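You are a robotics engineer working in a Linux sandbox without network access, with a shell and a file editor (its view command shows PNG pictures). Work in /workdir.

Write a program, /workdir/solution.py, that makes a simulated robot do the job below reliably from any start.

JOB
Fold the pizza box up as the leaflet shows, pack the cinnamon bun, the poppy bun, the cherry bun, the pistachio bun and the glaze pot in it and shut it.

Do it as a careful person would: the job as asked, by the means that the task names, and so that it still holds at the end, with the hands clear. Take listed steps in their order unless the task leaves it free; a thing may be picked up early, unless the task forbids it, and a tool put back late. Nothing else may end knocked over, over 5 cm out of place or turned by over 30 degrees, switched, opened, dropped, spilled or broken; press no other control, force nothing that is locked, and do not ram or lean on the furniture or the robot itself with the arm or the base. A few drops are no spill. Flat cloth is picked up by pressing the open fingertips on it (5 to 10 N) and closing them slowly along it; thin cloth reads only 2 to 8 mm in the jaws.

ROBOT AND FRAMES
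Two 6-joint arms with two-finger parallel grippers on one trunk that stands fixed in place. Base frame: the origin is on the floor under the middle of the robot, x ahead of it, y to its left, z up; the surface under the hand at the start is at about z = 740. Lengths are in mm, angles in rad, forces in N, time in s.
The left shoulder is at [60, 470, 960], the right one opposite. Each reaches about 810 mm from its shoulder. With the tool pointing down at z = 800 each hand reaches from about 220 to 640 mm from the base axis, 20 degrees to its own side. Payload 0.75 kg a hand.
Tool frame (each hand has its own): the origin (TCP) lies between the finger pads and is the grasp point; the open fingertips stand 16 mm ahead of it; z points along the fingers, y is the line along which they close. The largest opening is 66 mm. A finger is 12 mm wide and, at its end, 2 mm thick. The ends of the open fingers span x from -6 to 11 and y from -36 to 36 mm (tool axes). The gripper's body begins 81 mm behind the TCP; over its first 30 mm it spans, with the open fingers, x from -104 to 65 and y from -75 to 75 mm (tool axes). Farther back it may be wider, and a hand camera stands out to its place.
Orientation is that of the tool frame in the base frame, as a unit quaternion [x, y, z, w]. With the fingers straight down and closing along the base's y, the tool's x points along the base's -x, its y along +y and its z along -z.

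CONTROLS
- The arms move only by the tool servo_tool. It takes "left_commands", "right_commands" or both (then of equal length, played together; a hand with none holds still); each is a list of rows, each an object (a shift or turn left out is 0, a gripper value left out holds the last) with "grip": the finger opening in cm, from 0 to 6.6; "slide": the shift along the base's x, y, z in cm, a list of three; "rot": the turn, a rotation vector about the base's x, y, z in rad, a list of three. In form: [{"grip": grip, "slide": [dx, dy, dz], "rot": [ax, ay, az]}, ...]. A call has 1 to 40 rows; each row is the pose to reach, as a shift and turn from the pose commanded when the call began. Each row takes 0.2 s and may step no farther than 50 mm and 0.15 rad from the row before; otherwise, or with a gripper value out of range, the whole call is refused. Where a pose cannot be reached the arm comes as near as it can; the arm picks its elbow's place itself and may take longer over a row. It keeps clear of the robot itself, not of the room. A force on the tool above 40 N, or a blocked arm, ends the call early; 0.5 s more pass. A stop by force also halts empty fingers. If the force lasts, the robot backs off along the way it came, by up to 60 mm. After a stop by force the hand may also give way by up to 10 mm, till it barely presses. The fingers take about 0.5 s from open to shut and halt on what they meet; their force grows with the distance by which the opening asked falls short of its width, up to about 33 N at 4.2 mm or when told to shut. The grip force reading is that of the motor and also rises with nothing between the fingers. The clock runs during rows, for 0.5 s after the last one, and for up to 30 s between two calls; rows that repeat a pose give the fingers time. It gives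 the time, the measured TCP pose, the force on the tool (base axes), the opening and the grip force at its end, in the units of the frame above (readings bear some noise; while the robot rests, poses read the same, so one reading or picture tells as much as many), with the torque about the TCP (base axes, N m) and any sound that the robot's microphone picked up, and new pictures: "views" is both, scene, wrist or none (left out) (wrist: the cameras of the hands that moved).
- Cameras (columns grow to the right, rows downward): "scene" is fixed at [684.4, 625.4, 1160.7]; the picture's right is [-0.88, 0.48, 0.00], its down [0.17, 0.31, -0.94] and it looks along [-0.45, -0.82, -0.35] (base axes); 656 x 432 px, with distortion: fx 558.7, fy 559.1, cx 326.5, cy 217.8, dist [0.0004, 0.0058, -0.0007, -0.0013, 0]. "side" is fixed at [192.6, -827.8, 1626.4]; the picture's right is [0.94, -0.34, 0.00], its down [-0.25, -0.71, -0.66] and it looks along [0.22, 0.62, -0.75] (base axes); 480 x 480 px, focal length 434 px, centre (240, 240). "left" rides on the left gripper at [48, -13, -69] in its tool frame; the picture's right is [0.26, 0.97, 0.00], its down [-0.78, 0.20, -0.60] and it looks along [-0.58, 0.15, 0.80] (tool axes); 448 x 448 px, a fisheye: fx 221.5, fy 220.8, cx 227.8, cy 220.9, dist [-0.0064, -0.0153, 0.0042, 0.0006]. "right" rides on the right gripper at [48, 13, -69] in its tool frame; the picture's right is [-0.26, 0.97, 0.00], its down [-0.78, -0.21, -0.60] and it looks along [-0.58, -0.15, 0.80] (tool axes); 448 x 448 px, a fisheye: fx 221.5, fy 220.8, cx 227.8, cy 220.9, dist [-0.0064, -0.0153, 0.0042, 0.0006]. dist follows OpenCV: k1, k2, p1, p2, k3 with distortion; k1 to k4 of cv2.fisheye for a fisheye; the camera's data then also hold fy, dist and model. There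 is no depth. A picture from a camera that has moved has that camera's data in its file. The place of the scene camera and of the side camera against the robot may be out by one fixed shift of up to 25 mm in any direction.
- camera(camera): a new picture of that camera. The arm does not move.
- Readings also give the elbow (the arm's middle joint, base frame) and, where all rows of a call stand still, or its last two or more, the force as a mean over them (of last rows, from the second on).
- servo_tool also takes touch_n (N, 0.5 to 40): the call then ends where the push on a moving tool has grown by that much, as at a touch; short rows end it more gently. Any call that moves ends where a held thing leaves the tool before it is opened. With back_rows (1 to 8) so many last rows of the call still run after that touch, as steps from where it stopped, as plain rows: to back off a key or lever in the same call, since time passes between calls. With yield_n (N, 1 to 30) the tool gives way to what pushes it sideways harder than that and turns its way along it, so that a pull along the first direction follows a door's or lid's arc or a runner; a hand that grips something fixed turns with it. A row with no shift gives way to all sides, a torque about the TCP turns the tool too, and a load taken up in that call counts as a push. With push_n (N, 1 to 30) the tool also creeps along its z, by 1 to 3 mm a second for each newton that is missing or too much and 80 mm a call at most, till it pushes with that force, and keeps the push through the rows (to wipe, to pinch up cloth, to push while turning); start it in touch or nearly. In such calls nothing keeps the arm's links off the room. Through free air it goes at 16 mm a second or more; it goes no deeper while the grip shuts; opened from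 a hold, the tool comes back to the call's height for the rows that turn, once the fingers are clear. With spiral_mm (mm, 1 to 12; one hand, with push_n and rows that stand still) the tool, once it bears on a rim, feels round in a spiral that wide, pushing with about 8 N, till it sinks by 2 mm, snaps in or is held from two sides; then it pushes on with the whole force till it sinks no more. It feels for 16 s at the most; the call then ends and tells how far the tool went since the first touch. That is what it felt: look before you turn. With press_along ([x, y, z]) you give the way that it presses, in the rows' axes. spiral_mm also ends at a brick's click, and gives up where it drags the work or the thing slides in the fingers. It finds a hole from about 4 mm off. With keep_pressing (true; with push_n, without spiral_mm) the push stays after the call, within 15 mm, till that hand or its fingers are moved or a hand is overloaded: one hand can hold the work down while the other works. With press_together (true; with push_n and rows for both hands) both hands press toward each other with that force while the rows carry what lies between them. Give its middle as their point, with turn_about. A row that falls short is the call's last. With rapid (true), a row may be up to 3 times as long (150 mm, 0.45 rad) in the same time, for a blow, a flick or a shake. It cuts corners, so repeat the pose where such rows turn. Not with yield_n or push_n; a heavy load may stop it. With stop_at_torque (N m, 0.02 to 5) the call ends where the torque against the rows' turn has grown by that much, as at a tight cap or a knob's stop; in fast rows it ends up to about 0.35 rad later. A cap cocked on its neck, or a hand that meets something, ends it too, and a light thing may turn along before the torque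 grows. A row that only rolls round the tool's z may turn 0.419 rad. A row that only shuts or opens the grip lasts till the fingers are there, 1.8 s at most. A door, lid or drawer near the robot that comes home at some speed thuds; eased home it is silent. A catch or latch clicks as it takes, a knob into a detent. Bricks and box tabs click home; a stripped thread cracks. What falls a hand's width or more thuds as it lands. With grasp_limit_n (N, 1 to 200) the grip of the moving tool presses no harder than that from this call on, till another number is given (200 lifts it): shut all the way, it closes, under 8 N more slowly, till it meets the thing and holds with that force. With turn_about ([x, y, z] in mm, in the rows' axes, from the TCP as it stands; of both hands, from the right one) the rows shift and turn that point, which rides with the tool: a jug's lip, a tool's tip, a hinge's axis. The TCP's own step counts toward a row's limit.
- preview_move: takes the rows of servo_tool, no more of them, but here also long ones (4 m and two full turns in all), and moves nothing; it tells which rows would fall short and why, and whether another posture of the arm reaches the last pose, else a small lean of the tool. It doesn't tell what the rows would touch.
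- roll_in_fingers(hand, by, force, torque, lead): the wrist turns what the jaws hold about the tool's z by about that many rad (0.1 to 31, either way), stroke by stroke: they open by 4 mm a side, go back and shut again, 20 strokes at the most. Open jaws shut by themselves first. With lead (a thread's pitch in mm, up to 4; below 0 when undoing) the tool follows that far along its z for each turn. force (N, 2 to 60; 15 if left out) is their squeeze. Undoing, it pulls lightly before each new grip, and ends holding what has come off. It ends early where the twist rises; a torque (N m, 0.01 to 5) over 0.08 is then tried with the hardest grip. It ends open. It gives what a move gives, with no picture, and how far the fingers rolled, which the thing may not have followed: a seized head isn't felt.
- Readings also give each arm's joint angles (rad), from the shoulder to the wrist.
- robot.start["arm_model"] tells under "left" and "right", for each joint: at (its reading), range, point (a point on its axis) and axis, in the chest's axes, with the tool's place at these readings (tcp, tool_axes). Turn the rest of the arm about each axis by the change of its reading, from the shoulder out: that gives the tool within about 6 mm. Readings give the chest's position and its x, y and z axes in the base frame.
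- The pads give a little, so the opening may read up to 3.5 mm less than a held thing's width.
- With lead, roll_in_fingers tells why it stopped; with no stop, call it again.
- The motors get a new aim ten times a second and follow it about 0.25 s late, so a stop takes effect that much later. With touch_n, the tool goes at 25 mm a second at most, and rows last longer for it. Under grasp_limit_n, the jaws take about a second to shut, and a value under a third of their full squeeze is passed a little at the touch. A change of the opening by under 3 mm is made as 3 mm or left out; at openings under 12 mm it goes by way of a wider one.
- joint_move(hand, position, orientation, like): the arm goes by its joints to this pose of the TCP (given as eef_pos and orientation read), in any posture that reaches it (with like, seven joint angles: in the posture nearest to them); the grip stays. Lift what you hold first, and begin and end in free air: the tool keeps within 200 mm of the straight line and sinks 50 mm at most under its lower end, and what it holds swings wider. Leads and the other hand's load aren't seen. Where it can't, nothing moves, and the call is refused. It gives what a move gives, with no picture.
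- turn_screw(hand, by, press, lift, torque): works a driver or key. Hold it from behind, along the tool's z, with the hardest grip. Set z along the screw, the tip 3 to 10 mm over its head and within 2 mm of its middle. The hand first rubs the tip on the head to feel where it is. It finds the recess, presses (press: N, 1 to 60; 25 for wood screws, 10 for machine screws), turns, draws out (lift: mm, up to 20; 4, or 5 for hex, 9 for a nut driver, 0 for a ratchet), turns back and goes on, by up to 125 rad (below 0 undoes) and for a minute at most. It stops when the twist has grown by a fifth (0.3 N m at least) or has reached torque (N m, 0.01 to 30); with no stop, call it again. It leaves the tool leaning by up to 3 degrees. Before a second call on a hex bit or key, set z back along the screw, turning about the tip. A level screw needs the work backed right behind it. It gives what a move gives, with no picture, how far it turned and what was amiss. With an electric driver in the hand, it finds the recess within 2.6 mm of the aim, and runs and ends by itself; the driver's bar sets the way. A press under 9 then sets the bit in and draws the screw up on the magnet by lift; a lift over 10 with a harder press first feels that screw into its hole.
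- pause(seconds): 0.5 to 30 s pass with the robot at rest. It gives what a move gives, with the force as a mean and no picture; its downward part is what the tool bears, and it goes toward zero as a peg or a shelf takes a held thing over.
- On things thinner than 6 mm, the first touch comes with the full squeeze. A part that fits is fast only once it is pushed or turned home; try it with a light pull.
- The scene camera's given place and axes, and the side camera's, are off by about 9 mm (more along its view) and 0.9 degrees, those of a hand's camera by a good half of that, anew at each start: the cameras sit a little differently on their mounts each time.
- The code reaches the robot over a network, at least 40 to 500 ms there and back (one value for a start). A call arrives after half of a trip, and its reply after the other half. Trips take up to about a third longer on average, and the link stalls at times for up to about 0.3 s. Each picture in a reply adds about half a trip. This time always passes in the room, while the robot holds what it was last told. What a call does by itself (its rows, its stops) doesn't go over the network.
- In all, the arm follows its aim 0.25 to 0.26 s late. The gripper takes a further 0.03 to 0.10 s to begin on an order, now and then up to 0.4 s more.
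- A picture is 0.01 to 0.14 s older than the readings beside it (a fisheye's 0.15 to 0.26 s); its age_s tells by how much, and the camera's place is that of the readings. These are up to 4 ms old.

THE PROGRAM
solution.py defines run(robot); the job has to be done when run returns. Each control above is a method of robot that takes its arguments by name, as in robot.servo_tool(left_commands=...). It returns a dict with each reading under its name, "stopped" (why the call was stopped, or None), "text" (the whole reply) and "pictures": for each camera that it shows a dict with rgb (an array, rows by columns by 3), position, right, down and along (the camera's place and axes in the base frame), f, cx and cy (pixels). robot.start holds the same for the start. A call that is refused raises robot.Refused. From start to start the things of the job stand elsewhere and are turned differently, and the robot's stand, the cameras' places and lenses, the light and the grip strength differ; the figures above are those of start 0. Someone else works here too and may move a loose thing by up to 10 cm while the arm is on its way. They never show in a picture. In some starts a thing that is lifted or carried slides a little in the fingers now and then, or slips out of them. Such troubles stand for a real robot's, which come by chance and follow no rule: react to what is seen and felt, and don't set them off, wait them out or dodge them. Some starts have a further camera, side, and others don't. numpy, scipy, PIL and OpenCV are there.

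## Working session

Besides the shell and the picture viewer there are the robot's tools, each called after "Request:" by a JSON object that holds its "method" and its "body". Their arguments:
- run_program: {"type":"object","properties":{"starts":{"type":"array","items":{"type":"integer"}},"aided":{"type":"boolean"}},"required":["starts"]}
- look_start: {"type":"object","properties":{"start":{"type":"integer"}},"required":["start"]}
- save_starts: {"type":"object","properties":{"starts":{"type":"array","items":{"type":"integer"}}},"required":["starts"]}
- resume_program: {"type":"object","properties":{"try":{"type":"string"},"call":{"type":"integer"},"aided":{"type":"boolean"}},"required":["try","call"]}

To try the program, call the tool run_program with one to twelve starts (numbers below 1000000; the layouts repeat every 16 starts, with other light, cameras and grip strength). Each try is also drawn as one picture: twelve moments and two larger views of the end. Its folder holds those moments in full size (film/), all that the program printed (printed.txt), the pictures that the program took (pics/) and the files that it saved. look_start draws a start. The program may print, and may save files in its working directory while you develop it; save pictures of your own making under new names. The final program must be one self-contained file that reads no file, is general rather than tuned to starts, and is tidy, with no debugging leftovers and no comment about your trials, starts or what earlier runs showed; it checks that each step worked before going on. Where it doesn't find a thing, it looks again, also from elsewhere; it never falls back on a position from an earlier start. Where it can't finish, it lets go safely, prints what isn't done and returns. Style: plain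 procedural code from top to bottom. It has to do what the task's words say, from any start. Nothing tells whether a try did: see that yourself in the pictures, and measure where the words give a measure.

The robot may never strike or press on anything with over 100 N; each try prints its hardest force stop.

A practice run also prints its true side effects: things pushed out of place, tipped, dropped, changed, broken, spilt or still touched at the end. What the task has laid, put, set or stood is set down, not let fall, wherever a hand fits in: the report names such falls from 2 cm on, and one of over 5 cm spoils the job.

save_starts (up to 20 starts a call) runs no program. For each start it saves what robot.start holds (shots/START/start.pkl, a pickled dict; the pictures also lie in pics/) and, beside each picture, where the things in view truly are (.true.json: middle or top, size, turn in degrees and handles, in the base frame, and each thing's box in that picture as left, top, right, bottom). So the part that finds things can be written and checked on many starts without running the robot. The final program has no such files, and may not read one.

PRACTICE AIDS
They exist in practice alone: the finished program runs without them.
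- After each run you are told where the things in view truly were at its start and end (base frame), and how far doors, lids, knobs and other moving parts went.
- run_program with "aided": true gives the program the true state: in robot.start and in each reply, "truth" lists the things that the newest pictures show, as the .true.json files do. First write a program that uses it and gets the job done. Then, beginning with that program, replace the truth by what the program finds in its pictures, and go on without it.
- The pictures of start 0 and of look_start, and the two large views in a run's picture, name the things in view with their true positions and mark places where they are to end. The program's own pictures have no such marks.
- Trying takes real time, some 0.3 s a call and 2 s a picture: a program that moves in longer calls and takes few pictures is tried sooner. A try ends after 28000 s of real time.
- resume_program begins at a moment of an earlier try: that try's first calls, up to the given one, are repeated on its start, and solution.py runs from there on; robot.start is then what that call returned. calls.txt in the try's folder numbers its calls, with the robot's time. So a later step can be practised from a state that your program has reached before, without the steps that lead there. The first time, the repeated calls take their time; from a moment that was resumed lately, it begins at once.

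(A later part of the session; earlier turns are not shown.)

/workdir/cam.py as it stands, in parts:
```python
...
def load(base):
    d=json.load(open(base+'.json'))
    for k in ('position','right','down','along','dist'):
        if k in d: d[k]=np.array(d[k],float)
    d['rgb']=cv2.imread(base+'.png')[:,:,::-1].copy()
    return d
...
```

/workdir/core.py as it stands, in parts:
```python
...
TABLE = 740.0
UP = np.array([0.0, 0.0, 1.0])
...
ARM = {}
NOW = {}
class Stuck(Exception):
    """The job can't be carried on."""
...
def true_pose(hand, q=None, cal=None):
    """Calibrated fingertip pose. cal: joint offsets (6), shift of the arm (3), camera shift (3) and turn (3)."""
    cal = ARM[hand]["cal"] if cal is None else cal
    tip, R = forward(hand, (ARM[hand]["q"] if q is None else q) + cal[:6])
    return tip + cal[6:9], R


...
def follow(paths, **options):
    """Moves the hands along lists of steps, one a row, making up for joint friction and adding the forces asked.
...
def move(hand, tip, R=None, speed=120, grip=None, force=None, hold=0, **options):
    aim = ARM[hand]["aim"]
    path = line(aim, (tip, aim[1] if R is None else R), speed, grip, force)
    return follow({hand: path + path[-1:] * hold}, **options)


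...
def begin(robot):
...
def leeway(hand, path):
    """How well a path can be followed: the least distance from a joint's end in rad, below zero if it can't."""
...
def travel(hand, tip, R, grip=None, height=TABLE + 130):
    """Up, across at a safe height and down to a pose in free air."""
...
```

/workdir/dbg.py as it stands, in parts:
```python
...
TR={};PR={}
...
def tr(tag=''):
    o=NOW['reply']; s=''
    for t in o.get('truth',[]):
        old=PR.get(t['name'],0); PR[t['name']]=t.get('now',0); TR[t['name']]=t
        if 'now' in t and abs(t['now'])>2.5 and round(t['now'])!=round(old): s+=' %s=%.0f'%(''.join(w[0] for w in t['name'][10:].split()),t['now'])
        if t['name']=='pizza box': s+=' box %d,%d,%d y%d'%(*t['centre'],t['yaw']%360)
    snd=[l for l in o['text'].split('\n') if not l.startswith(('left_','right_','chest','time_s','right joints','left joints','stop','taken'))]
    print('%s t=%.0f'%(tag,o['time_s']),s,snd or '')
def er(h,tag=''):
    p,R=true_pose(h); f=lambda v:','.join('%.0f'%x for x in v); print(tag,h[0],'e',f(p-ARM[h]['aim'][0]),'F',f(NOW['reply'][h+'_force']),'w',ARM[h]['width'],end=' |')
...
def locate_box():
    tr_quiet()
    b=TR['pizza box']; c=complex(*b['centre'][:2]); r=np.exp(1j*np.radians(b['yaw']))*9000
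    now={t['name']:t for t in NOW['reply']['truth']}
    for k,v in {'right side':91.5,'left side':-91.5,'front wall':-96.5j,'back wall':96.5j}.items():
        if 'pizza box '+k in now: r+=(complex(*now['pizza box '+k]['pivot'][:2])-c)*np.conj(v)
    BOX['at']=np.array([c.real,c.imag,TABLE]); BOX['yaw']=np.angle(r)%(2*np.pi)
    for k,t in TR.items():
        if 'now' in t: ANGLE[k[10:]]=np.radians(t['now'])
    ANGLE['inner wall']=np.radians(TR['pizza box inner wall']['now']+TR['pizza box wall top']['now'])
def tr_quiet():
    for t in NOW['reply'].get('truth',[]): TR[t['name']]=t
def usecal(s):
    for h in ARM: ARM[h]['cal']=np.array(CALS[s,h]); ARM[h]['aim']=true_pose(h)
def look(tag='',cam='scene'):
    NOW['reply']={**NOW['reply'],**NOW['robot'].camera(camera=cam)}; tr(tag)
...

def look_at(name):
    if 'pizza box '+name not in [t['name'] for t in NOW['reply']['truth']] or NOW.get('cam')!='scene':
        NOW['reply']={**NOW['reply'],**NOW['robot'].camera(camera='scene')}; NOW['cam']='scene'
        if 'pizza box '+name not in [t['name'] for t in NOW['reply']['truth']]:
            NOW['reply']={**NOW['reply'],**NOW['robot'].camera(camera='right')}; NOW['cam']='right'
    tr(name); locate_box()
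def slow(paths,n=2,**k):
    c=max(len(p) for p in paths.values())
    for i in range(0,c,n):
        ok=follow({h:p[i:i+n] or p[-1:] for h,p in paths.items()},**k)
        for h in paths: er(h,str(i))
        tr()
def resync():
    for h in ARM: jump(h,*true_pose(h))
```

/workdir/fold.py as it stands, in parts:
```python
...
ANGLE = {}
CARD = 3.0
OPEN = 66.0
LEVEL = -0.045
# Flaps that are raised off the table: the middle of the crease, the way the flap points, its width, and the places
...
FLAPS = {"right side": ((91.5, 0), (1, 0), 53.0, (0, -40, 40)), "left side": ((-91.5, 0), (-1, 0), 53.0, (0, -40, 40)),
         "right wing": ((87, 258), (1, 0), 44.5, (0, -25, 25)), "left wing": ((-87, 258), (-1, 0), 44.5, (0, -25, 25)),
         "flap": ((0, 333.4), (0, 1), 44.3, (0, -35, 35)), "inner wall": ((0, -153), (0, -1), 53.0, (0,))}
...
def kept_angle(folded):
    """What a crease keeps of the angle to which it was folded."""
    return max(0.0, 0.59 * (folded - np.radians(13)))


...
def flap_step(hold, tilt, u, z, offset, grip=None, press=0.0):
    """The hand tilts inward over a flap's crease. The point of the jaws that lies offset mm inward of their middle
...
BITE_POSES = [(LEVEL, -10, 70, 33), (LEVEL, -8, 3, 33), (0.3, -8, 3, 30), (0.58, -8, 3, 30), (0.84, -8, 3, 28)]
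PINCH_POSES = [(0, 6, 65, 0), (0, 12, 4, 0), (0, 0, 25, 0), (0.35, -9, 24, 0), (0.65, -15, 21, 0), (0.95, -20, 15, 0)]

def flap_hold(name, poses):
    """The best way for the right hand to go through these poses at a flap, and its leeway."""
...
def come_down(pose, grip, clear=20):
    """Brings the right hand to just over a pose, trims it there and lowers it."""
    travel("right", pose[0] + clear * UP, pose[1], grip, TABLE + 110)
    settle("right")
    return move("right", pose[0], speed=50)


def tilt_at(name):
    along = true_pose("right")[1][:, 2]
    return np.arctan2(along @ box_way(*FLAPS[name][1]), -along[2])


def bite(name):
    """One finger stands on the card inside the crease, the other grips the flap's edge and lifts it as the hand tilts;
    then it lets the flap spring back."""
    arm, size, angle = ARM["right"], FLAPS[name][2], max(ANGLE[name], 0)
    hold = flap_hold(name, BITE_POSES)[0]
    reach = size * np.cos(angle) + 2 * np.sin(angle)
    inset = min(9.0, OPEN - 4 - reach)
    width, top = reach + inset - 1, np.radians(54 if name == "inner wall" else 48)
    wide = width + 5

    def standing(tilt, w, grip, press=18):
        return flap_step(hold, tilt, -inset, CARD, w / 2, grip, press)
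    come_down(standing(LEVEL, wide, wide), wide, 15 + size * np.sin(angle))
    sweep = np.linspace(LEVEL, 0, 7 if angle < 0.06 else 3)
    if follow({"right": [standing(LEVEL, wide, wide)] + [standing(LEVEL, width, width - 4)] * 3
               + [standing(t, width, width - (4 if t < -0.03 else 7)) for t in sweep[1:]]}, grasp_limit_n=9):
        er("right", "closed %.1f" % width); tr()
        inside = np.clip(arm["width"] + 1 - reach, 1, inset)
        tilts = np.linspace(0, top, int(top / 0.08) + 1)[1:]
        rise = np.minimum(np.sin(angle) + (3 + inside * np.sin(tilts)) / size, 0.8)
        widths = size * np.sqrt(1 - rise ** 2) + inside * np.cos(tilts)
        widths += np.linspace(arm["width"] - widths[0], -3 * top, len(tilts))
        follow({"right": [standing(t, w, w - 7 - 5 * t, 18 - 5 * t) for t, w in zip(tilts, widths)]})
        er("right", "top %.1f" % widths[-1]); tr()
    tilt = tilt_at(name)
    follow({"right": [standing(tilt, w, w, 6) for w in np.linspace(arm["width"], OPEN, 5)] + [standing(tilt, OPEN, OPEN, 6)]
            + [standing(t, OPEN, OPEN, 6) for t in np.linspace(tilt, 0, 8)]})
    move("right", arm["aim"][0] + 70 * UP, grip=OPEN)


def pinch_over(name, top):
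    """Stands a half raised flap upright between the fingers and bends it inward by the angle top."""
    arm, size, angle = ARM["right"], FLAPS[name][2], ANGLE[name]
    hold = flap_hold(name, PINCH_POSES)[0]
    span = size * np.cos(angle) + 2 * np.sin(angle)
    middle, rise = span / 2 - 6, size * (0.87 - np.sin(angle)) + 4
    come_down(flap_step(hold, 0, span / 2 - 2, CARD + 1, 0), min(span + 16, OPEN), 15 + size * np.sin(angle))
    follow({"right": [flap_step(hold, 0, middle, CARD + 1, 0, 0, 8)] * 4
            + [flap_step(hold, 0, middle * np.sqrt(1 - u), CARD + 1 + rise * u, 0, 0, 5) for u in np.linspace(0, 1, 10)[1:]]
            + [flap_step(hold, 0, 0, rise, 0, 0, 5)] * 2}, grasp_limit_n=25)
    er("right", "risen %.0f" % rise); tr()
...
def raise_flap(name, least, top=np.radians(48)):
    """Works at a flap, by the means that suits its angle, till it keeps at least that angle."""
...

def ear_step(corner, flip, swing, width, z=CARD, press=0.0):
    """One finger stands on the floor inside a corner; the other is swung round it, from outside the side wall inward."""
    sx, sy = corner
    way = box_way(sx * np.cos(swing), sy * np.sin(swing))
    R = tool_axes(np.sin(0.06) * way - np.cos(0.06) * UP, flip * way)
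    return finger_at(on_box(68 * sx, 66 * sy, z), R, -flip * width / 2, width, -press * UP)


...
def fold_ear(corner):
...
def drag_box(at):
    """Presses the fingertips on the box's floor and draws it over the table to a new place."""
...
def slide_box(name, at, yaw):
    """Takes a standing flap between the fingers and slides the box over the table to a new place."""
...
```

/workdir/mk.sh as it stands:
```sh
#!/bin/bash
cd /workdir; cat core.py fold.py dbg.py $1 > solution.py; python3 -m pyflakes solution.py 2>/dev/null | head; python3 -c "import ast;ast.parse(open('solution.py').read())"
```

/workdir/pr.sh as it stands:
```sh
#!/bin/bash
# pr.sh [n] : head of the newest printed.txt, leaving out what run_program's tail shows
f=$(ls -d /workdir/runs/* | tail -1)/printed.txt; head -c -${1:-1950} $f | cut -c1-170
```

```bash
cd /workdir && ./pr.sh
```

```text
 t=0  box 431,-176,741 y185 
inner wall t=13  box 417,-258,741 y187 
closed 61.0 r e -1,2,-1 F 7,10,13 w 60.9 | t=26  box 417,-258,741 y187 
top 54.4 r e -0,-1,-4 F 3,4,10 w 42.1 | t=29  box 418,-260,741 y188 wt=4 
inner wall t=34  box 417,-262,742 y188 
closed 61.0 r e 0,0,-1 F 6,9,14 w 63.4 | t=48  box 417,-262,741 y188 wt=6 
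top 53.9 r e 1,-1,-4 F 2,4,10 w 42.1 | t=52  box 417,-264,741 y188 wt=7 
inner wall t=57  box 417,-266,742 y188 
closed 60.9 r e -0,1,-1 F 6,9,13 w 61.6 | t=71  box 417,-266,741 y188 wt=9 
top 53.1 r e -1,3,1 F 1,4,13 w 52.4 | t=80  box 418,-270,742 y188 iw=35 wt=27 
inner wall t=85  box 418,-274,742 y189 iw=14 wt=12 
closed 56.5 r e -1,-1,-1 F 4,6,16 w 54.8 | t=95  box 418,-273,742 y188 iw=17 wt=13 
top 43.5 r e -2,-1,-4 F 3,3,10 w 31.2 | t=101  box 418,-278,742 y189 iw=83 wt=24 
inner wall t=107  box 418,-280,742 y189 iw=42 wt=13 
risen 7 r e -1,-0,-3 F 0,3,10 w 3.4 | t=122  box 416,-282,741 y188 iw=67 wt=24 
over r e 3,1,10 F -4,-3,24 w 1.9 | t=125  box 418,-280,741 y188 iw=100 wt=37 fw=6 
inner wall t=131  box 415,-282,742 y187 iw=54 wt=15 
ironing r e -1,5,2 F -3,8,17 w 6.9 | t=141  box 415,-283,741 y187 iw=130 wt=22 
inner wall t=145  box 415,-289,742 y187 iw=67 wt=17 
right side t=155  box 414,-273,742 y179 wt=16 
closed 61.0 r e -0,0,-0 F -6,-3,12 w 62.2 | t=171  box 414,-273,741 y179 rs=3 
top 55.6 r e 2,0,-3 F -7,-3,12 w 44.9 | t=174  box 412,-273,741 y180 
right side t=179  box 414,-273,741 y180 
closed 61.0 r e -2,-1,-0 F -9,-6,17 w 59.8 | t=186  box 413,-273,741 y180 rs=3 
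top 55.0 r e 2,-1,-3 F -9,-4,12 w 44.9 | t=189  box 414,-272,741 y180 rs=7 
right side t=194  box 415,-273,741 y180 
closed 60.8 r e -0,-1,-0 F -7,-4,13 w 61.0 | t=208  box 414,-273,741 y180 rs=10 
top 54.0 r e -0,0,-0 F -14,-5,17 w 49.4 | t=212  box 423,-273,741 y179 rs=55 
right side t=217  box 424,-273,741 y179 rs=28 
closed 55.7 r e 1,-1,-0 F -4,-3,10 w 50.2 | t=224  box 424,-273,741 y179 rs=32 
top 43.1 r e 1,1,-1 F -12,-5,16 w 36.9 | t=227  box 425,-273,741 y179 rs=93 
right side t=232  box 428,-274,741 y179 rs=46 
risen 12 r e -1,0,-2 F -7,-3,5 w 1.9 | t=245  box 427,-275,746 y177 rs=87 
over r e 3,1,-2 F -9,-2,6 w 1.9 | t=248  box 437,-274,742 y178 rs=130 
right side t=254  box 426,-275,741 y178 rs=68 
left side t=254  box 426,-275,741 y178 
closed 61.0 r e 1,1,-0
```

```bash
cd /workdir && tail -5 runs/023_start0/calls.txt; grep -oh '"name": "[^"]*"' shots/*/pics/*.true.json | sort | uniq -c; python3 - <<'EOF'
import json,glob
seen=set()
for f in sorted(glob.glob('/workdir/shots/*/pics/*.true.json')):
    for t in json.load(open(f))['things']:
        if 'lid' in t['name'] and t['name'] not in seen: seen.add(t['name']); print(f,t)
EOF
```

```text
179 400.0 s servo_tool
180 402.1 s servo_tool
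181 403.8 s servo_tool
182 404.0 s camera
183 404.4 s camera
     64 "name": "cherry bun"
     64 "name": "cinnamon bun"
     56 "name": "dark serving board"
      8 "name": "dark trug handle"
     64 "name": "glaze pot"
     64 "name": "pistachio bun"
     48 "name": "pizza box back wall"
     64 "name": "pizza box front wall"
     64 "name": "pizza box inner wall"
     64 "name": "pizza box inside"
      8 "name": "pizza box left back ear"
     48 "name": "pizza box left front ear"
     32 "name": "pizza box left side"
     52 "name": "pizza box right back ear"
     60 "name": "pizza box right front ear"
      8 "name": "pizza box right lid wing"
     64 "name": "pizza box right side"
     64 "name": "pizza box wall top"
     64 "name": "pizza box"
     64 "name": "poppy bun"
/workdir/shots/10/pics/000_left.true.json {'name': 'pizza box right lid wing', 'centre': [247.0, -458.0, 741.0], 'handles': [[226.0, -458.0, 741.0]], 'moves': 'turns', 'axis': [0.59, 0.81, 0.0], 'pivot': [266.0, -467.0, 741.0], 'now': 0.0, 'shut_open': [90.0, 0.0]}
```

```bash
cd /workdir && python3 - <<'EOF'
s=open('dbg.py').read()
i=s.index('def look_at'); j=s.index('def slow')
s=s[:i]+'''def alias(n):
    n=n[10:]
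    return 'flap' if 'flap' in n else n.replace('lid wing','wing')
def seen(name): return name in [alias(t['name']) for t in NOW['reply']['truth']]
def snap(cam): NOW['reply']={**NOW['reply'],**NOW['robot'].camera(camera=cam)}; tr_quiet()
def look_at(name):
    tr_quiet()
    for cam in ('right','scene','side'):
        if not seen(name): snap(cam)
    if not seen(name) and name in FLAPS:
        travel('right',*flap_step(flap_hold(name,BITE_POSES)[0],0,0,120,0)[:2]); snap('right')
    tr(name); locate_box()
'''+s[j:]
s=s.replace("ANGLE[k[10:]]=","ANGLE[alias(k)]=")
s=s.replace("ANGLE['inner wall']=np.radians(TR['pizza box inner wall']['now']+TR['pizza box wall top']['now'])","if 'pizza box wall top' in TR and 'pizza box inner wall' in TR: ANGLE['inner wall']=np.radians(TR['pizza box inner wall']['now']+TR['pizza box wall top']['now'])")
s=s.replace("{'right side':91.5,'left side':-91.5,'front wall':-96.5j,'back wall':96.5j}","{'right side':91.5,'left side':-91.5,'front wall':-96.5j,'back wall':96.5j,'lid':149.7j}")
open('dbg.py','w').write(s)
EOF
cat > tmp/r.py <<'EOF'
def run(robot):
    begin(robot); usecal(0); resync(); snap('scene'); tr(); locate_box()
    raise_flap('flap',np.radians(62))
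    raise_flap('right wing',np.radians(86),np.radians(55))
    raise_flap('left wing',np.radians(86),np.radians(55))
    look('','side'); print(list(TR))
EOF
./mk.sh tmp/r.py
```

```text
(no output)
```

Request:
{"method": "resume_program", "body": {"try": "023_start0", "call": 181, "aided": true}}

```text
start 0: the program crashed; ended at 824 s after 193 calls; force stops 1, the hardest at 53 N; side effects: none; picture: runs/024_start0/film.png
truly, at the start (base frame, mm): pizza box middle [431.0, -176.0, 741.0], turned -175.0 degrees; cinnamon bun middle [328.0, 72.0, 762.0]; pizza box inside top [431.0, -178.0, 743.0], turned -175.0 degrees; poppy bun middle [294.0, 155.0, 762.0]; cherry bun middle [412.0, 106.0, 762.0]; pistachio bun middle [377.0, 189.0, 762.0]; glaze pot middle [495.0, 140.0, 764.0], turned -68.0 degrees; pizza box right front ear middle [302.0, -65.0, 741.0], turned to -0.0 degrees (shut 90.0, open 0.0); pizza box right side middle [313.0, -187.0, 741.0], turned to 0.0 degrees (shut 90.0, open 0.0); pizza box front wall middle [419.0, -54.0, 741.0], turned to -0.0 degrees (shut 90.0, open 0.0); pizza box wall top middle [416.0, -24.0, 741.0], turned to -0.0 degrees (shut 90.0, open 0.0); pizza box inner wall middle [414.0, 5.0, 741.0], turned to 0.0 degrees (shut 90.0, open 0.0); dark serving board middle [394.0, 148.0, 745.0], turned -68.0 degrees; pizza box right back ear middle [325.0, -309.0, 741.0], turned to 0.0 degrees (shut 90.0, open 0.0); pizza box back wall middle [442.0, -299.0, 741.0], turned to -0.0 degrees (shut 90.0, open 0.0); pizza box left front ear middle [537.0, -43.0, 741.0], turned to -0.0 degrees (shut 90.0, open 0.0)
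truly, at the end (base frame, mm): pizza box middle [409.0, -244.0, 742.0], turned 172.0 degrees; cinnamon bun middle [328.0, 72.0, 762.0]; pizza box inside top [409.0, -246.0, 743.0], turned 172.0 degrees; poppy bun middle [294.0, 155.0, 762.0]; cherry bun middle [412.0, 106.0, 762.0]; pistachio bun middle [377.0, 189.0, 762.0]; glaze pot middle [495.0, 140.0, 764.0], turned -68.0 degrees; pizza box left lid wing middle [465.0, -500.0, 762.0], turned to 74.6 degrees (shut 90.0, open 0.0); pizza box lid middle [374.0, -483.0, 741.0], turned to 0.0 degrees (shut 90.0, open 0.0); pizza box lid flap middle [359.0, -582.0, 762.0], turned to 66.6 degrees (shut 90.0, open 0.0); pizza box left back ear middle [469.0, -359.0, 776.0], turned to 67.0 degrees (shut 90.0, open 0.0); pizza box back wall middle [391.0, -366.0, 742.0], turned to -0.0 degrees (shut 90.0, open 0.0); pizza box right lid wing middle [286.0, -473.0, 762.0], turned to 87.9 degrees (shut 90.0, open 0.0); box leaflet middle [708.0, -505.0, 873.0], turned -93.0 degrees; pizza box right back ear middle [317.0, -337.0, 776.0], turned to 64.6 degrees (shut 90.0, open 0.0); pizza box left side middle [509.0, -259.0, 766.0], turned to 67.8 degrees (shut 90.0, open 0.0)
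truly, parts that move: pizza box right front ear turns from 90 (shut) to 0 (open) degrees: -0 at the start, -1.1 to 128.9 on the way, 67 at the end; pizza box right side turns from 90 (shut) to 0 (open) degrees: 0 at the start, 0 to 130.4 on the way, 67.4 at the end; pizza box front wall turns from 90 (shut) to 0 (open) degrees: -0 at the start, -0.2 to 6.1 on the way, 0.1 at the end; pizza box wall top turns from 90 (shut) to 0 (open) degrees: -0 at the start, -0 to 36.8 on the way, 16.3 at the end; pizza box inner wall turns from 90 (shut) to 0 (open) degrees: 0 at the start, -1.5 to 130.5 on the way, 66.4 at the end; pizza box right back ear turns from 90 (shut) to 0 (open) degrees: 0 at the start, 0 to 129.5 on the way, 64.6 at the end; pizza box back wall turns from 90 (shut) to 0 (open) degrees: -0 at the start, -0.6 to 1.2 on the way, -0 at the end; pizza box left front ear turns from 90 (shut) to 0 (open) degrees: -0 at the start, -1.3 to 125.3 on the way, 65.2 at the end
0,0 F 13,-2,11 w 53.2 | t=627  box 420,-266,742 y177 llw=4 
top 46.8 r e -1,-1,-2 F 4,-1,11 w 36.0 | t=630  box 421,-266,742 y177 
left wing t=636  box 420,-265,741 y177 
closed 52.5 r e 3,1,-0 F 12,-2,11 w 54.1 | t=651  box 421,-266,742 y177 llw=4 
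top 46.7 r e -2,0,-4 F 5,1,12 w 34.4 | t=654  box 422,-266,742 y177 
left wing t=660  box 422,-265,742 y177 
closed 52.5 r e 2,-1,-0 F 12,-3,12 w 54.1 | t=675  box 422,-265,742 y177 llw=4 
top 46.7 r e -1,-1,-2 F 4,0,11 w 36.9 | t=678  box 423,-266,742 y177 
left wing t=683  box 423,-264,742 y177 
closed 52.5 r e 2,-1,0 F 12,-2,12 w 54.1 | t=698  box 423,-265,742 y177 llw=4 
top 46.7 r e -2,-1,-4 F 4,-0,10 w 34.0 | t=702  box 425,-265,742 y177 
left wing t=706  box 425,-263,742 y177 
closed 52.5 r e 2,-1,-0 F 11,-3,12 w 53.9 | t=721  box 425,-264,742 y177 llw=4 
top 46.7 r e -1,-1,-3 F 5,-0,9 w 34.9 | t=724  box 426,-264,742 y177 
left wing t=729  box 425,-262,741 y177 
closed 52.5 r e 2,-1,-0 F 12,-2,12 w 50.9 | t=740  box 425,-262,742 y177 llw=4 
top 45.8 r e -0,-1,-3 F 4,-1,10 w 36.1 | t=743  box 426,-262,742 y177 
left wing t=748  box 426,-260,742 y177 
closed 52.5 r e 2,-1,-0 F 12,-3,12 w 51.1 | t=759  box 426,-260,742 y177 llw=7 
top 45.5 r e -1,-2,-3 F 3,1,10 w 33.0 | t=762  box 421,-259,742 y176 llw=19 
left wing t=767  box 420,-257,742 y176 
closed 50.7 r e 2,1,-0 F 11,-2,12 w 51.1 | t=778  box 421,-257,742 y176 llw=22 
top 40.9 r e 3,-1,2 F 6,1,13 w 37.4 | t=782  box 416,-256,742 y176 llw=71 
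left wing t=787  box 415,-255,742 y175 llw=35 
risen 17 r e -4,-0,-6 F 5,-2,4 w 1.9 | t=799  box 417,-254,744 y174 llw=86 
SHORT ['stopped in row 13 (right hand): the force on the tool passed its limit at 53 N (the readings are from after the stop); the commanded pose is now the m']
over r e 0,0,0 F -2,1,6 w 2.1 | t=803  box 413,-255,746 y175 llw=136 
left wing t=809  box 421,-250,741 y175 llw=74 
ironing r e -0,-0,1 F 7,-1,9 w 7.5 | t=820  box 410,-245,742 y172 llw=130 
Traceback (most recent call last):
  File "solution.py", line 562, in run
    raise_flap('left wing',np.radians(86),np.radians(55))
    ~~~~~~~~~~^^^^^^^^^^^^^^^^^^^^^^^^^^^^^^^^^^^^^^^^^^^
  File "solution.py", line 429, in raise_flap
    raise Stuck("the %s does not stay up" % name)
<run_path>.Stuck: the left wing does not stay up
```

```bash
cd /workdir && ./pr.sh
```

```text
 t=406  box 412,-282,742 y177 lbe=68 ls=68 rbe=66 rs=68 lfe=65 
flap t=410  box 412,-282,742 y177 
closed 52.3 r e 4,-3,1 F 11,-6,10 w 50.9 | t=420  box 412,-282,742 y177 lf=3 
top 46.0 r e 0,1,-2 F -4,-1,9 w 35.9 | t=423  box 415,-276,741 y176 lf=16 rbe=65 
flap t=428  box 411,-272,741 y177 
closed 51.1 r e -0,-0,-0 F 5,-3,15 w 51.0 | t=441  box 411,-273,742 y177 lf=19 
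top 41.8 r e 0,-3,1 F -8,-5,17 w 38.9 | t=444  box 411,-267,742 y177 lf=69 
flap t=449  box 411,-264,742 y177 lf=34 
risen 18 r e -1,2,-2 F 2,-2,3 w 1.8 | t=462  box 416,-263,742 y176 lf=86 l=3 
over r e 3,-0,1 F -6,-4,10 w 2.2 | t=465  box 417,-255,742 y176 lf=128 
flap t=471  box 410,-268,742 y177 lf=67 
right wing t=471  box 410,-268,742 y177 
closed 52.5 r e -1,-0,0 F -9,2,13 w 53.4 | t=487  box 410,-268,742 y177 rlw=4 
top 46.9 r e 3,-1,-3 F -9,1,10 w 36.8 | t=490  box 410,-268,742 y177 rlw=5 
right wing t=495  box 411,-268,742 y177 
closed 52.5 r e -0,-1,0 F -8,1,13 w 51.8 | t=502  box 410,-267,742 y177 rlw=9 
top 45.5 r e 1,-1,1 F -14,2,20 w 46.4 | t=506  box 412,-267,742 y177 rlw=63 
right wing t=511  box 412,-266,742 y177 rlw=30 
closed 47.7 r e 1,-0,-0 F -8,2,12 w 42.9 | t=519  box 412,-266,742 y177 rlw=36 
top 34.8 r e 2,-1,-3 F -11,2,12 w 23.6 | t=523  box 412,-266,742 y177 rlw=108 
right wing t=528  box 414,-266,742 y178 rlw=56 lbe=67 
risen 6 r e 1,0,1 F -5,1,5 w 1.9 | t=541  box 419,-267,743 y177 rlw=88 rs=67 
over r e 8,-1,6 F -15,-0,22 w 1.9 | t=544  box 426,-268,745 y177 rlw=134 
right wing t=550  box 416,-267,742 y177 rlw=71 
ironing r e -0,-1,-0 F -12,-0,21 w 7.6 | t=564  box 414,-267,742 y177 rlw=165 
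right wing t=568  box 419,-267,742 y177 rlw=88 
left wing t=568  box 419,-267,742 y177 
closed 52.5 r e 2,1,-0 F 12,-2,12 w 53.5 | t=584  box 419,-267,742 y177 llw=4 
top 46.7 r e -1,-0,-3 F 6,1,10 w 35.5 | t=587  box 420,-267,742 y177 
left wing t=592  box 419,-266,741 y177 
closed 52.5 r e 3,0,1 F 12,-1,12 w 52.9 | t=606  box 420,-266,742 y177 llw=4 
top 46.8 r e -1,-1,-3 F 7,0,10 w 36.0 | t=608  box 420,-267,742 y177 
left wing t=614  box 419,-266,742 y177 
closed 52.5 r e 3,-0,0 F 13,-2,11 w 53.2 | t=627  box 420,-266,742 y177 llw=4 
top 46.8 r e -1,-1,-2 F 4,-1,11 w 36.0 | t=630  box 421,-266,742 y177 
left wing t=636  box 420,-265,741 y177 
closed 52.5 r e 3,1,-0 F 12,-2,11 w 54.1 | t=651  box 421,-266,742 y177 llw=4 
top 46.7 r e -2,0,-4 F 5,1,12 w 34.4 | t=654  box 422,-266,742 y177 
left wing t=660  box 422,-265,742 y177 
closed 52.5 r e 2,-1,-0 F 12,-3,12 w 54.1 | t=675  box 422,-265,742 y177 llw=4 
top 46.7 r e -1,-1,-2 F 4,0,11 w 36.9 | t=678  box 423,-266,742 y177 
left wing t=683  box 423,-264,742 y177 
c
```

```bash
cd /workdir && cat > tmp/r.py <<'EOF'
def run(robot):
    begin(robot); tr(); usecal(0); locate_box()
    name='right side'; arm=ARM['right']
    for lean,limit,press,first in ((0,9,18,LEVEL),(0,15,18,LEVEL),(0,9,18,-0.075),(0,9,18,-0.025),(0.3,9,18,LEVEL),(-0.3,9,18,LEVEL),(0,4,18,LEVEL),(0,25,24,LEVEL)):
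        tr_quiet(); locate_box()
        hold=(name,-1,lean,0); inset=9; width=61; wide=66
        def standing(tilt,w,grip): return flap_step(hold,tilt,-inset,CARD,w/2,grip,press)
        if leeway('right',[standing(0,61,0),standing(0.2,61,0)])<0: hold=(name,1,lean,0)
        come_down(standing(first,wide,wide),wide,15)
        print('\n',hold[1],lean,limit,press,first,end=': ')
        def show():
            tr_quiet(); print('%.0f/%.1f/%.1f'%(1000*tilt_at(name),TR['pizza box right side']['now'],arm['width']),end=' ')
        follow({'right':[standing(first,wide,wide)]+[standing(first,width,width-5)]*4},grasp_limit_n=limit); show()
        for t in (-0.02,0.0,0.03,0.07,0.11,0.11,0.11,0.11):
            follow({'right':[standing(t,width,width-8)]}); show()
        follow({'right':[standing(0,66,66)]*3})
        move('right',arm['aim'][0]+30*UP)
EOF
./mk.sh tmp/r.py
```

```text
(no output)
```

Request:
{"method": "run_program", "body": {"starts": [0], "aided": true}}

```text
start 0: the program ran to its end; ended at 204 s after 124 calls; force stops 0; side effects: none; picture: runs/025_start0/film.png
truly, at the start (base frame, mm): pizza box middle [431.0, -176.0, 741.0], turned -175.0 degrees; cinnamon bun middle [328.0, 72.0, 762.0]; pizza box inside top [431.0, -178.0, 743.0], turned -175.0 degrees; poppy bun middle [294.0, 155.0, 762.0]; cherry bun middle [412.0, 106.0, 762.0]; pistachio bun middle [377.0, 189.0, 762.0]; glaze pot middle [495.0, 140.0, 764.0], turned -68.0 degrees; pizza box right front ear middle [302.0, -65.0, 741.0], turned to -0.0 degrees (shut 90.0, open 0.0); pizza box right side middle [313.0, -187.0, 741.0], turned to 0.0 degrees (shut 90.0, open 0.0); pizza box front wall middle [419.0, -54.0, 741.0], turned to -0.0 degrees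 (shut 90.0, open 0.0); pizza box wall top middle [416.0, -24.0, 741.0], turned to -0.0 degrees (shut 90.0, open 0.0); pizza box inner wall middle [414.0, 5.0, 741.0], turned to 0.0 degrees (shut 90.0, open 0.0); dark serving board middle [394.0, 148.0, 745.0], turned -68.0 degrees; pizza box right back ear middle [325.0, -309.0, 741.0], turned to 0.0 degrees (shut 90.0, open 0.0); pizza box back wall middle [442.0, -299.0, 741.0], turned to -0.0 degrees (shut 90.0, open 0.0); pizza box left front ear middle [537.0, -43.0, 741.0], turned to -0.0 degrees (shut 90.0, open 0.0)
truly, at the end (base frame, mm): pizza box middle [445.0, -174.0, 741.0], turned -176.0 degrees; cinnamon bun middle [328.0, 72.0, 762.0]; pizza box inside top [445.0, -176.0, 743.0], turned -176.0 degrees; poppy bun middle [294.0, 155.0, 762.0]; cherry bun middle [412.0, 106.0, 762.0]; pistachio bun middle [377.0, 189.0, 762.0]; glaze pot middle [495.0, 140.0, 764.0], turned -68.0 degrees; pizza box right side middle [328.0, -184.0, 742.0], turned to 0.2 degrees (shut 90.0, open 0.0); pizza box right back ear middle [337.0, -306.0, 742.0], turned to 0.5 degrees (shut 90.0, open 0.0); pizza box right front ear middle [318.0, -61.0, 742.0], turned to 0.9 degrees (shut 90.0, open 0.0); pizza box back wall middle [455.0, -297.0, 742.0], turned to 0.0 degrees (shut 90.0, open 0.0); pizza box front wall middle [436.0, -52.0, 742.0], turned to 0.2 degrees (shut 90.0, open 0.0); pizza box wall top middle [433.0, -22.0, 742.0], turned to -0.0 degrees (shut 90.0, open 0.0); pizza box inner wall middle [431.0, 8.0, 742.0], turned to -0.0 degrees (shut 90.0, open 0.0); pizza box left side middle [563.0, -165.0, 742.0], turned to 0.0 degrees (shut 90.0, open 0.0); pizza box right lid wing middle [357.0, -427.0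, 742.0], turned to 0.1 degrees (shut 90.0, open 0.0)
truly, parts that move: pizza box right front ear turns from 90 (shut) to 0 (open) degrees: -0 at the start, -0 to 0.9 on the way, 0.9 at the end; pizza box right side turns from 90 (shut) to 0 (open) degrees: 0 at the start, 0 to 10.4 on the way, 0.2 at the end; pizza box front wall turns from 90 (shut) to 0 (open) degrees: -0 at the start, -0 to 0.2 on the way, 0.2 at the end; pizza box wall top turns from 90 (shut) to 0 (open) degrees: -0 at the start, -0 to -0 on the way, -0 at the end; pizza box inner wall turns from 90 (shut) to 0 (open) degrees: 0 at the start, 0 to 0 on the way, -0 at the end; pizza box right back ear turns from 90 (shut) to 0 (open) degrees: 0 at the start, 0 to 0.5 on the way, 0.5 at the end; pizza box back wall turns from 90 (shut) to 0 (open) degrees: -0 at the start, -0 to 0.2 on the way, 0 at the end; pizza box left front ear turns from 90 (shut) to 0 (open) degrees: -0 at the start, -0 to -0 on the way, -0 at the end
 t=0  box 431,-176,741 y185 

 -1 0 9 18 -0.045: -41/0.0/61.3 -14/1.9/61.2 -0/2.8/61.2 27/4.6/61.0 72/7.7/61.0 110/10.3/60.9 112/10.3/60.9 111/10.3/60.9 112/10.4/60.9 
 -1 0 15 18 -0.045: -41/0.3/59.5 -11/2.1/59.2 1/3.0/59.2 36/5.2/58.2 70/7.5/58.0 115/10.3/58.0 117/10.4/58.0 115/10.4/57.9 116/10.4/57.9 
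 -1 0 9 18 -0.075: -53/0.5/57.4 -9/0.4/53.5 9/0.4/53.7 40/0.4/53.5 77/0.4/53.5 119/0.4/53.4 122/0.4/53.4 122/0.4/53.4 122/0.4/53.4 
 -1 0 9 18 -0.025: -18/0.6/60.4 -18/0.8/60.4 0/2.0/60.4 29/3.9/60.3 66/6.4/60.1 108/9.2/60.1 114/9.4/60.0 114/9.4/60.0 112/9.5/60.0 
 -1 0.3 9 18 -0.045: -42/0.3/61.0 -14/2.1/61.0 -1/3.0/61.0 23/4.6/60.9 66/7.5/60.8 112/10.2/60.8 111/10.3/60.6 113/10.3/60.6 113/10.3/60.6 
 -1 -0.3 9 18 -0.045: -37/0.3/59.8 -12/1.9/59.8 0/2.8/59.8 33/4.9/59.7 68/7.3/59.5 113/10.2/59.5 116/10.3/59.5 116/10.3/59.5 115/10.3/59.5 
 -1 0 4 18 -0.045: -39/0.4/60.9 -13/2.1/60.9 -2/2.9/60.9 29/4.9/60.8 65/7.0/60.8 105/0.1/53.9 107/0.1/53.9 107/0.1/53.9 107/0.1/53.9 
 -1 0 25 24 -0.045: -37/0.5/60.0 -10/2.7/54.4 4/3.5/54.4 35/5.3/54.4 73/7.5/54.3 115/10.1/54.1 116/10.2/54.1 116/10.2/54.1 118/10.2/54.1
```

```bash
cd /workdir
python3 - <<'EOF'
s=open('fold.py').read()
s=s.replace("LEVEL = -0.045","LEVEL = -0.038")
i=s.index('def bite(name)'); j=s.index('def ear_step(')
s=s[:i]+'''def bite(name):
    """One finger stands on the card inside the crease, the other grips the flap's edge and lifts it as the hand tilts;
    then it lets the flap spring back."""
    arm, size, angle = ARM["right"], FLAPS[name][2], max(ANGLE[name], 0)
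    hold = flap_hold(name, BITE_POSES)[0]
    reach = size * np.cos(angle) + 2 * np.sin(angle)
    inset = min(13.0, OPEN - 3.5 - reach)
    width, top = reach + inset - 1, np.radians(54 if name == "inner wall" else 48)
    wide = width + 4.5

    def standing(tilt, w, grip, press=20):
        return flap_step(hold, tilt, -inset, CARD, w / 2, grip, press)
    come_down(standing(LEVEL, wide, wide), wide, 15 + size * np.sin(angle))
    if follow({"right": [standing(LEVEL, wide, wide)] * 2 + [standing(LEVEL, width, width - 4)] * 3
               + [standing(t, width, width - 7) for t in (-0.03, -0.02, -0.01, 0)]}, grasp_limit_n=15):
        er("right", "closed %.1f" % width); tr()
        inside = np.clip(arm["width"] + 1.5 - reach, 1, inset)
        tilts = np.linspace(0, top, int(top / 0.08) + 1)[1:]
        rise = np.minimum(np.sin(angle) + (3 + inside * np.sin(tilts)) / size, 0.8)
        widths = size * np.sqrt(1 - rise ** 2) + inside * np.cos(tilts)
        widths += np.linspace(arm["width"] - widths[0], -3 * top, len(tilts))
        follow({"right": [standing(t, w, w - 4 - 8 * t, 20 - 8 * t) for t, w in zip(tilts, widths)]})
        er("right", "top %.1f" % widths[-1]); tr()
    tilt = tilt_at(name)
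    follow({"right": [standing(tilt, w, w, 6) for w in np.linspace(arm["width"], OPEN, 5)] + [standing(tilt, OPEN, OPEN, 6)]
            + [standing(t, OPEN, OPEN, 6) for t in np.linspace(tilt, 0, 8)]})
    move("right", arm["aim"][0] + 70 * UP, grip=OPEN)


def pinch_over(name, flatten):
    """Stands a half raised flap upright between the fingers and bends it inward. To flatten it, the inner finger then
    steps down on the card and the outer one presses the flap further."""
    arm, size, angle = ARM["right"], FLAPS[name][2], ANGLE[name]
    hold = flap_hold(name, PINCH_POSES)[0]
    top, overlap = np.radians(50 if flatten else 47), 0.34 * size
    high = 0.9 * size + 2 - overlap
    low = np.clip(size * np.sin(angle) + 2 - overlap, CARD + 1, high)
    inner, outer = (low - 3) / np.tan(angle) - 2, size * np.cos(angle) + 2
    middle = (inner + outer) / 2
    come_down(flap_step(hold, 0, middle, low, 0), abs(outer - inner) + 16, overlap + 15)
    follow({"right": [flap_step(hold, 0, middle, low, 0, 0)] * 3
            + [flap_step(hold, 0, middle * (1 - u), low + (high - low) * u, 0, 0) for u in np.linspace(0, 1, 9)[1:]]
            + [flap_step(hold, 0, 0, high, 0, 0)] * 2 + [flap_step(hold, 0, 0, high - 2, 0, 0, 6)] * 2}, grasp_limit_n=200)
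    er("right", "risen %.0f" % high); tr()
    radius = true_pose("right")[0][2] - TABLE - 1.5

    def pinched(t, press):
        return flap_step(hold, t, -radius * np.sin(t), 1.5 + radius * np.cos(t), 0, 0, press)

    def anchored(t, w, grip, press):
        return flap_step(hold, t, 1.3 - radius / np.sin(top), CARD, w / 2, grip, press)
    if not 0.8 < arm["width"] < 4:
        move("right", arm["aim"][0], grip=OPEN, hold=3)
    elif follow({"right": [pinched(t, 6) for t in np.linspace(0, top, 10)] + [pinched(top, 6)]}) and flatten:
        er("right", "over"); tr()
        gap = (radius * np.cos(top) - 1.5) / np.sin(top)
        follow({"right": [anchored(top, gap + 3, gap, 10)] * 3 + [anchored(top, w, w - 3, 15) for w in np.linspace(gap, 7, 6)] + [anchored(top, 7, 4, 15)] * 2})
        er("right", "flat"); tr()
        follow({"right": [anchored(top - 0.5 * w / OPEN, w, w, 7) for w in np.arange(12, OPEN + 1, 6)]})
    else:
        er("right", "over"); tr()
        rest = kept_angle(top + np.pi / 2) - np.pi / 2
        follow({"right": [pinched(t, 2) for t in np.arange(tilt_at(name), rest, -0.12)] + [pinched(rest, 0)]})
        move("right", arm["aim"][0], grip=30, hold=3)
    move("right", arm["aim"][0] - 60 * arm["aim"][1][:, 2])


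def raise_flap(name, least, flatten=False):
    """Works at a flap, by the means that suits its angle, till it keeps at least that angle."""
    for _ in range(12):
        look_at(name)
        if ANGLE[name] > least:
            return
        if ANGLE[name] < np.radians(29):
            bite(name)
        else:
            pinch_over(name, flatten)
    raise Stuck("the %s does not stay up" % name)


'''+s[j:]
s=s.replace("PINCH_POSES = [(0, 6, 65, 0), (0, 12, 4, 0), (0, 0, 25, 0), (0.35, -9, 24, 0), (0.65, -15, 21, 0), (0.95, -20, 15, 0)]","PINCH_POSES = [(0, 25, 65, 0), (0, 25, 10, 0), (0, 0, 28, 0), (0.3, -8, 27, 0), (0.6, -16, 24, 0), (0.87, -21, 19, 0), (0.87, -35, 3, 4)]")
open('fold.py','w').write(s)
EOF
cat > tmp/r.py <<'EOF'
def run(robot):
    begin(robot); tr(); usecal(0); locate_box()
    drag_box(np.array([415,-280,TABLE]))
    raise_flap('inner wall',np.radians(74),True)
    slide_box('inner wall',np.array([415,-270,TABLE]),np.pi)
    raise_flap('flap',np.radians(62))
    raise_flap('right wing',np.radians(86),True)
    raise_flap('left wing',np.radians(86),True)
    raise_flap('right side',np.radians(62))
    raise_flap('left side',np.radians(62))
    for c,n in (((-1,-1),'left front ear'),((1,-1),'right front ear'),((1,1),'right back ear'),((-1,1),'left back ear')):
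        look_at(n); fold_ear(c)
    look('','side')
EOF
./mk.sh tmp/r.py
```

```text
(no output)
```

Request:
{"method": "run_program", "body": {"starts": [0], "aided": true}}

```text
start 0: the program crashed; ended at 592 s after 288 calls; force stops 0; side effects: none; picture: runs/026_start0/film.png
truly, at the start (base frame, mm): pizza box middle [431.0, -176.0, 741.0], turned -175.0 degrees; cinnamon bun middle [328.0, 72.0, 762.0]; pizza box inside top [431.0, -178.0, 743.0], turned -175.0 degrees; poppy bun middle [294.0, 155.0, 762.0]; cherry bun middle [412.0, 106.0, 762.0]; pistachio bun middle [377.0, 189.0, 762.0]; glaze pot middle [495.0, 140.0, 764.0], turned -68.0 degrees; pizza box right front ear middle [302.0, -65.0, 741.0], turned to -0.0 degrees (shut 90.0, open 0.0); pizza box right side middle [313.0, -187.0, 741.0], turned to 0.0 degrees (shut 90.0, open 0.0); pizza box front wall middle [419.0, -54.0, 741.0], turned to -0.0 degrees (shut 90.0, open 0.0); pizza box wall top middle [416.0, -24.0, 741.0], turned to -0.0 degrees (shut 90.0, open 0.0); pizza box inner wall middle [414.0, 5.0, 741.0], turned to 0.0 degrees (shut 90.0, open 0.0); dark serving board middle [394.0, 148.0, 745.0], turned -68.0 degrees; pizza box right back ear middle [325.0, -309.0, 741.0], turned to 0.0 degrees (shut 90.0, open 0.0); pizza box back wall middle [442.0, -299.0, 741.0], turned to -0.0 degrees (shut 90.0, open 0.0); pizza box left front ear middle [537.0, -43.0, 741.0], turned to -0.0 degrees (shut 90.0, open 0.0)
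truly, at the end (base frame, mm): pizza box middle [431.0, -217.0, 742.0], turned 166.0 degrees; cinnamon bun middle [328.0, 72.0, 762.0]; pizza box inside top [430.0, -219.0, 743.0], turned 166.0 degrees; poppy bun middle [294.0, 155.0, 762.0]; cherry bun middle [412.0, 106.0, 762.0]; pistachio bun middle [377.0, 189.0, 762.0]; glaze pot middle [495.0, 140.0, 764.0], turned -68.0 degrees; pizza box left lid wing middle [477.0, -481.0, 746.0], turned to 12.3 degrees (shut 90.0, open 0.0); pizza box left back ear middle [516.0, -364.0, 742.0], turned to 0.2 degrees (shut 90.0, open 0.0); pizza box lid middle [373.0, -452.0, 741.0], turned to 0.0 degrees (shut 90.0, open 0.0); pizza box lid flap middle [349.0, -547.0, 762.0], turned to 70.2 degrees (shut 90.0, open 0.0); pizza box back wall middle [401.0, -337.0, 742.0], turned to -0.0 degrees (shut 90.0, open 0.0); box leaflet middle [708.0, -505.0, 873.0], turned -93.0 degrees; pizza box right lid wing middle [287.0, -434.0, 762.0], turned to 86.6 degrees (shut 90.0, open 0.0); pizza box left side middle [545.0, -245.0, 742.0], turned to 0.3 degrees (shut 90.0, open 0.0); pizza box right back ear middle [287.0, -308.0, 742.0], turned to 0.2 degrees (shut 90.0, open 0.0)
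truly, parts that move: pizza box right front ear turns from 90 (shut) to 0 (open) degrees: -0 at the start, -0 to 0.1 on the way, 0.1 at the end; pizza box right side turns from 90 (shut) to 0 (open) degrees: 0 at the start, 0 to 0.3 on the way, 0.3 at the end; pizza box front wall turns from 90 (shut) to 0 (open) degrees: -0 at the start, -0.6 to 0.5 on the way, 0.5 at the end; pizza box wall top turns from 90 (shut) to 0 (open) degrees: -0 at the start, -0 to 11.4 on the way, 4.2 at the end; pizza box inner wall turns from 90 (shut) to 0 (open) degrees: 0 at the start, -0.4 to 154.9 on the way, 83 at the end; pizza box right back ear turns from 90 (shut) to 0 (open) degrees: 0 at the start, 0 to 0.3 on the way, 0.2 at the end; pizza box back wall turns from 90 (shut) to 0 (open) degrees: -0 at the start, -0.1 to 0.1 on the way, -0 at the end; pizza box left front ear turns from 90 (shut) to 0 (open) degrees: -0 at the start, -0 to 0.2 on the way, 0.2 at the end
 
top 47.3 r e -1,1,-3 F 6,-2,9 w 35.2 | t=410  box 464,-222,742 y178 
left wing t=415  box 463,-223,742 y177 
closed 56.5 r e 4,1,0 F 14,0,14 w 52.8 | t=425  box 463,-223,742 y177 llw=3 
top 47.3 r e -1,2,-2 F 6,-1,10 w 35.9 | t=428  box 461,-222,742 y177 
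left wing t=433  box 460,-223,742 y176 
closed 56.5 r e 4,-0,1 F 16,-0,13 w 53.9 | t=444  box 461,-223,742 y177 llw=4 
top 47.8 r e 0,1,-2 F 7,-0,11 w 37.2 | t=447  box 457,-222,742 y176 
left wing t=452  box 456,-222,742 y176 
closed 56.5 r e 2,-0,0 F 12,-0,14 w 53.9 | t=462  box 457,-222,742 y176 llw=4 
top 47.7 r e -1,1,-3 F 4,-1,11 w 35.5 | t=465  box 455,-221,742 y175 
left wing t=470  box 453,-222,741 y175 
closed 56.5 r e 2,0,-0 F 13,-0,14 w 53.7 | t=478  box 454,-222,742 y175 llw=3 
top 47.7 r e -0,1,-2 F 6,-1,10 w 36.3 | t=481  box 452,-221,742 y174 
left wing t=486  box 451,-222,742 y174 
closed 56.5 r e 3,-0,0 F 14,-0,12 w 53.2 | t=497  box 451,-222,742 y174 llw=4 
top 47.4 r e -1,1,-3 F 6,-1,9 w 35.1 | t=500  box 449,-221,742 y173 
left wing t=505  box 448,-222,742 y173 
closed 56.5 r e 4,-1,1 F 15,-2,13 w 52.8 | t=512  box 448,-222,742 y173 llw=5 
top 47.2 r e -2,0,-4 F 5,-1,9 w 35.2 | t=516  box 443,-220,742 y173 
left wing t=521  box 440,-220,742 y173 
closed 56.5 r e 4,0,0 F 14,-0,13 w 53.7 | t=528  box 440,-220,742 y173 llw=6 
top 47.4 r e 0,1,-2 F 7,0,9 w 37.0 | t=532  box 439,-219,742 y172 
left wing t=537  box 438,-219,742 y172 
closed 56.5 r e 3,-2,0 F 12,-1,15 w 53.2 | t=547  box 438,-219,742 y172 llw=5 
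top 47.1 r e 0,1,-2 F 6,-1,10 w 36.4 | t=550  box 437,-218,742 y171 llw=3 
left wing t=555  box 435,-218,742 y171 
closed 56.5 r e 3,1,0 F 11,0,14 w 55.0 | t=566  box 435,-218,742 y171 llw=6 
top 47.7 r e -0,1,-2 F 6,-1,9 w 37.6 | t=569  box 433,-217,742 y170 llw=7 
left wing t=574  box 433,-219,741 y169 
closed 56.4 r e 3,-1,-0 F 13,-0,13 w 52.2 | t=584  box 433,-219,742 y169 llw=11 
top 45.5 r e -1,0,-3 F 6,-1,8 w 33.3 | t=588  box 432,-216,742 y167 llw=12 
Traceback (most recent call last):
  File "solution.py", line 555, in run
    raise_flap('left wing',np.radians(86),True)
    ~~~~~~~~~~^^^^^^^^^^^^^^^^^^^^^^^^^^^^^^^^^
  File "solution.py", line 419, in raise_flap
    raise Stuck("the %s does not stay up" % name)
<run_path>.Stuck: the left wing does not stay up
```

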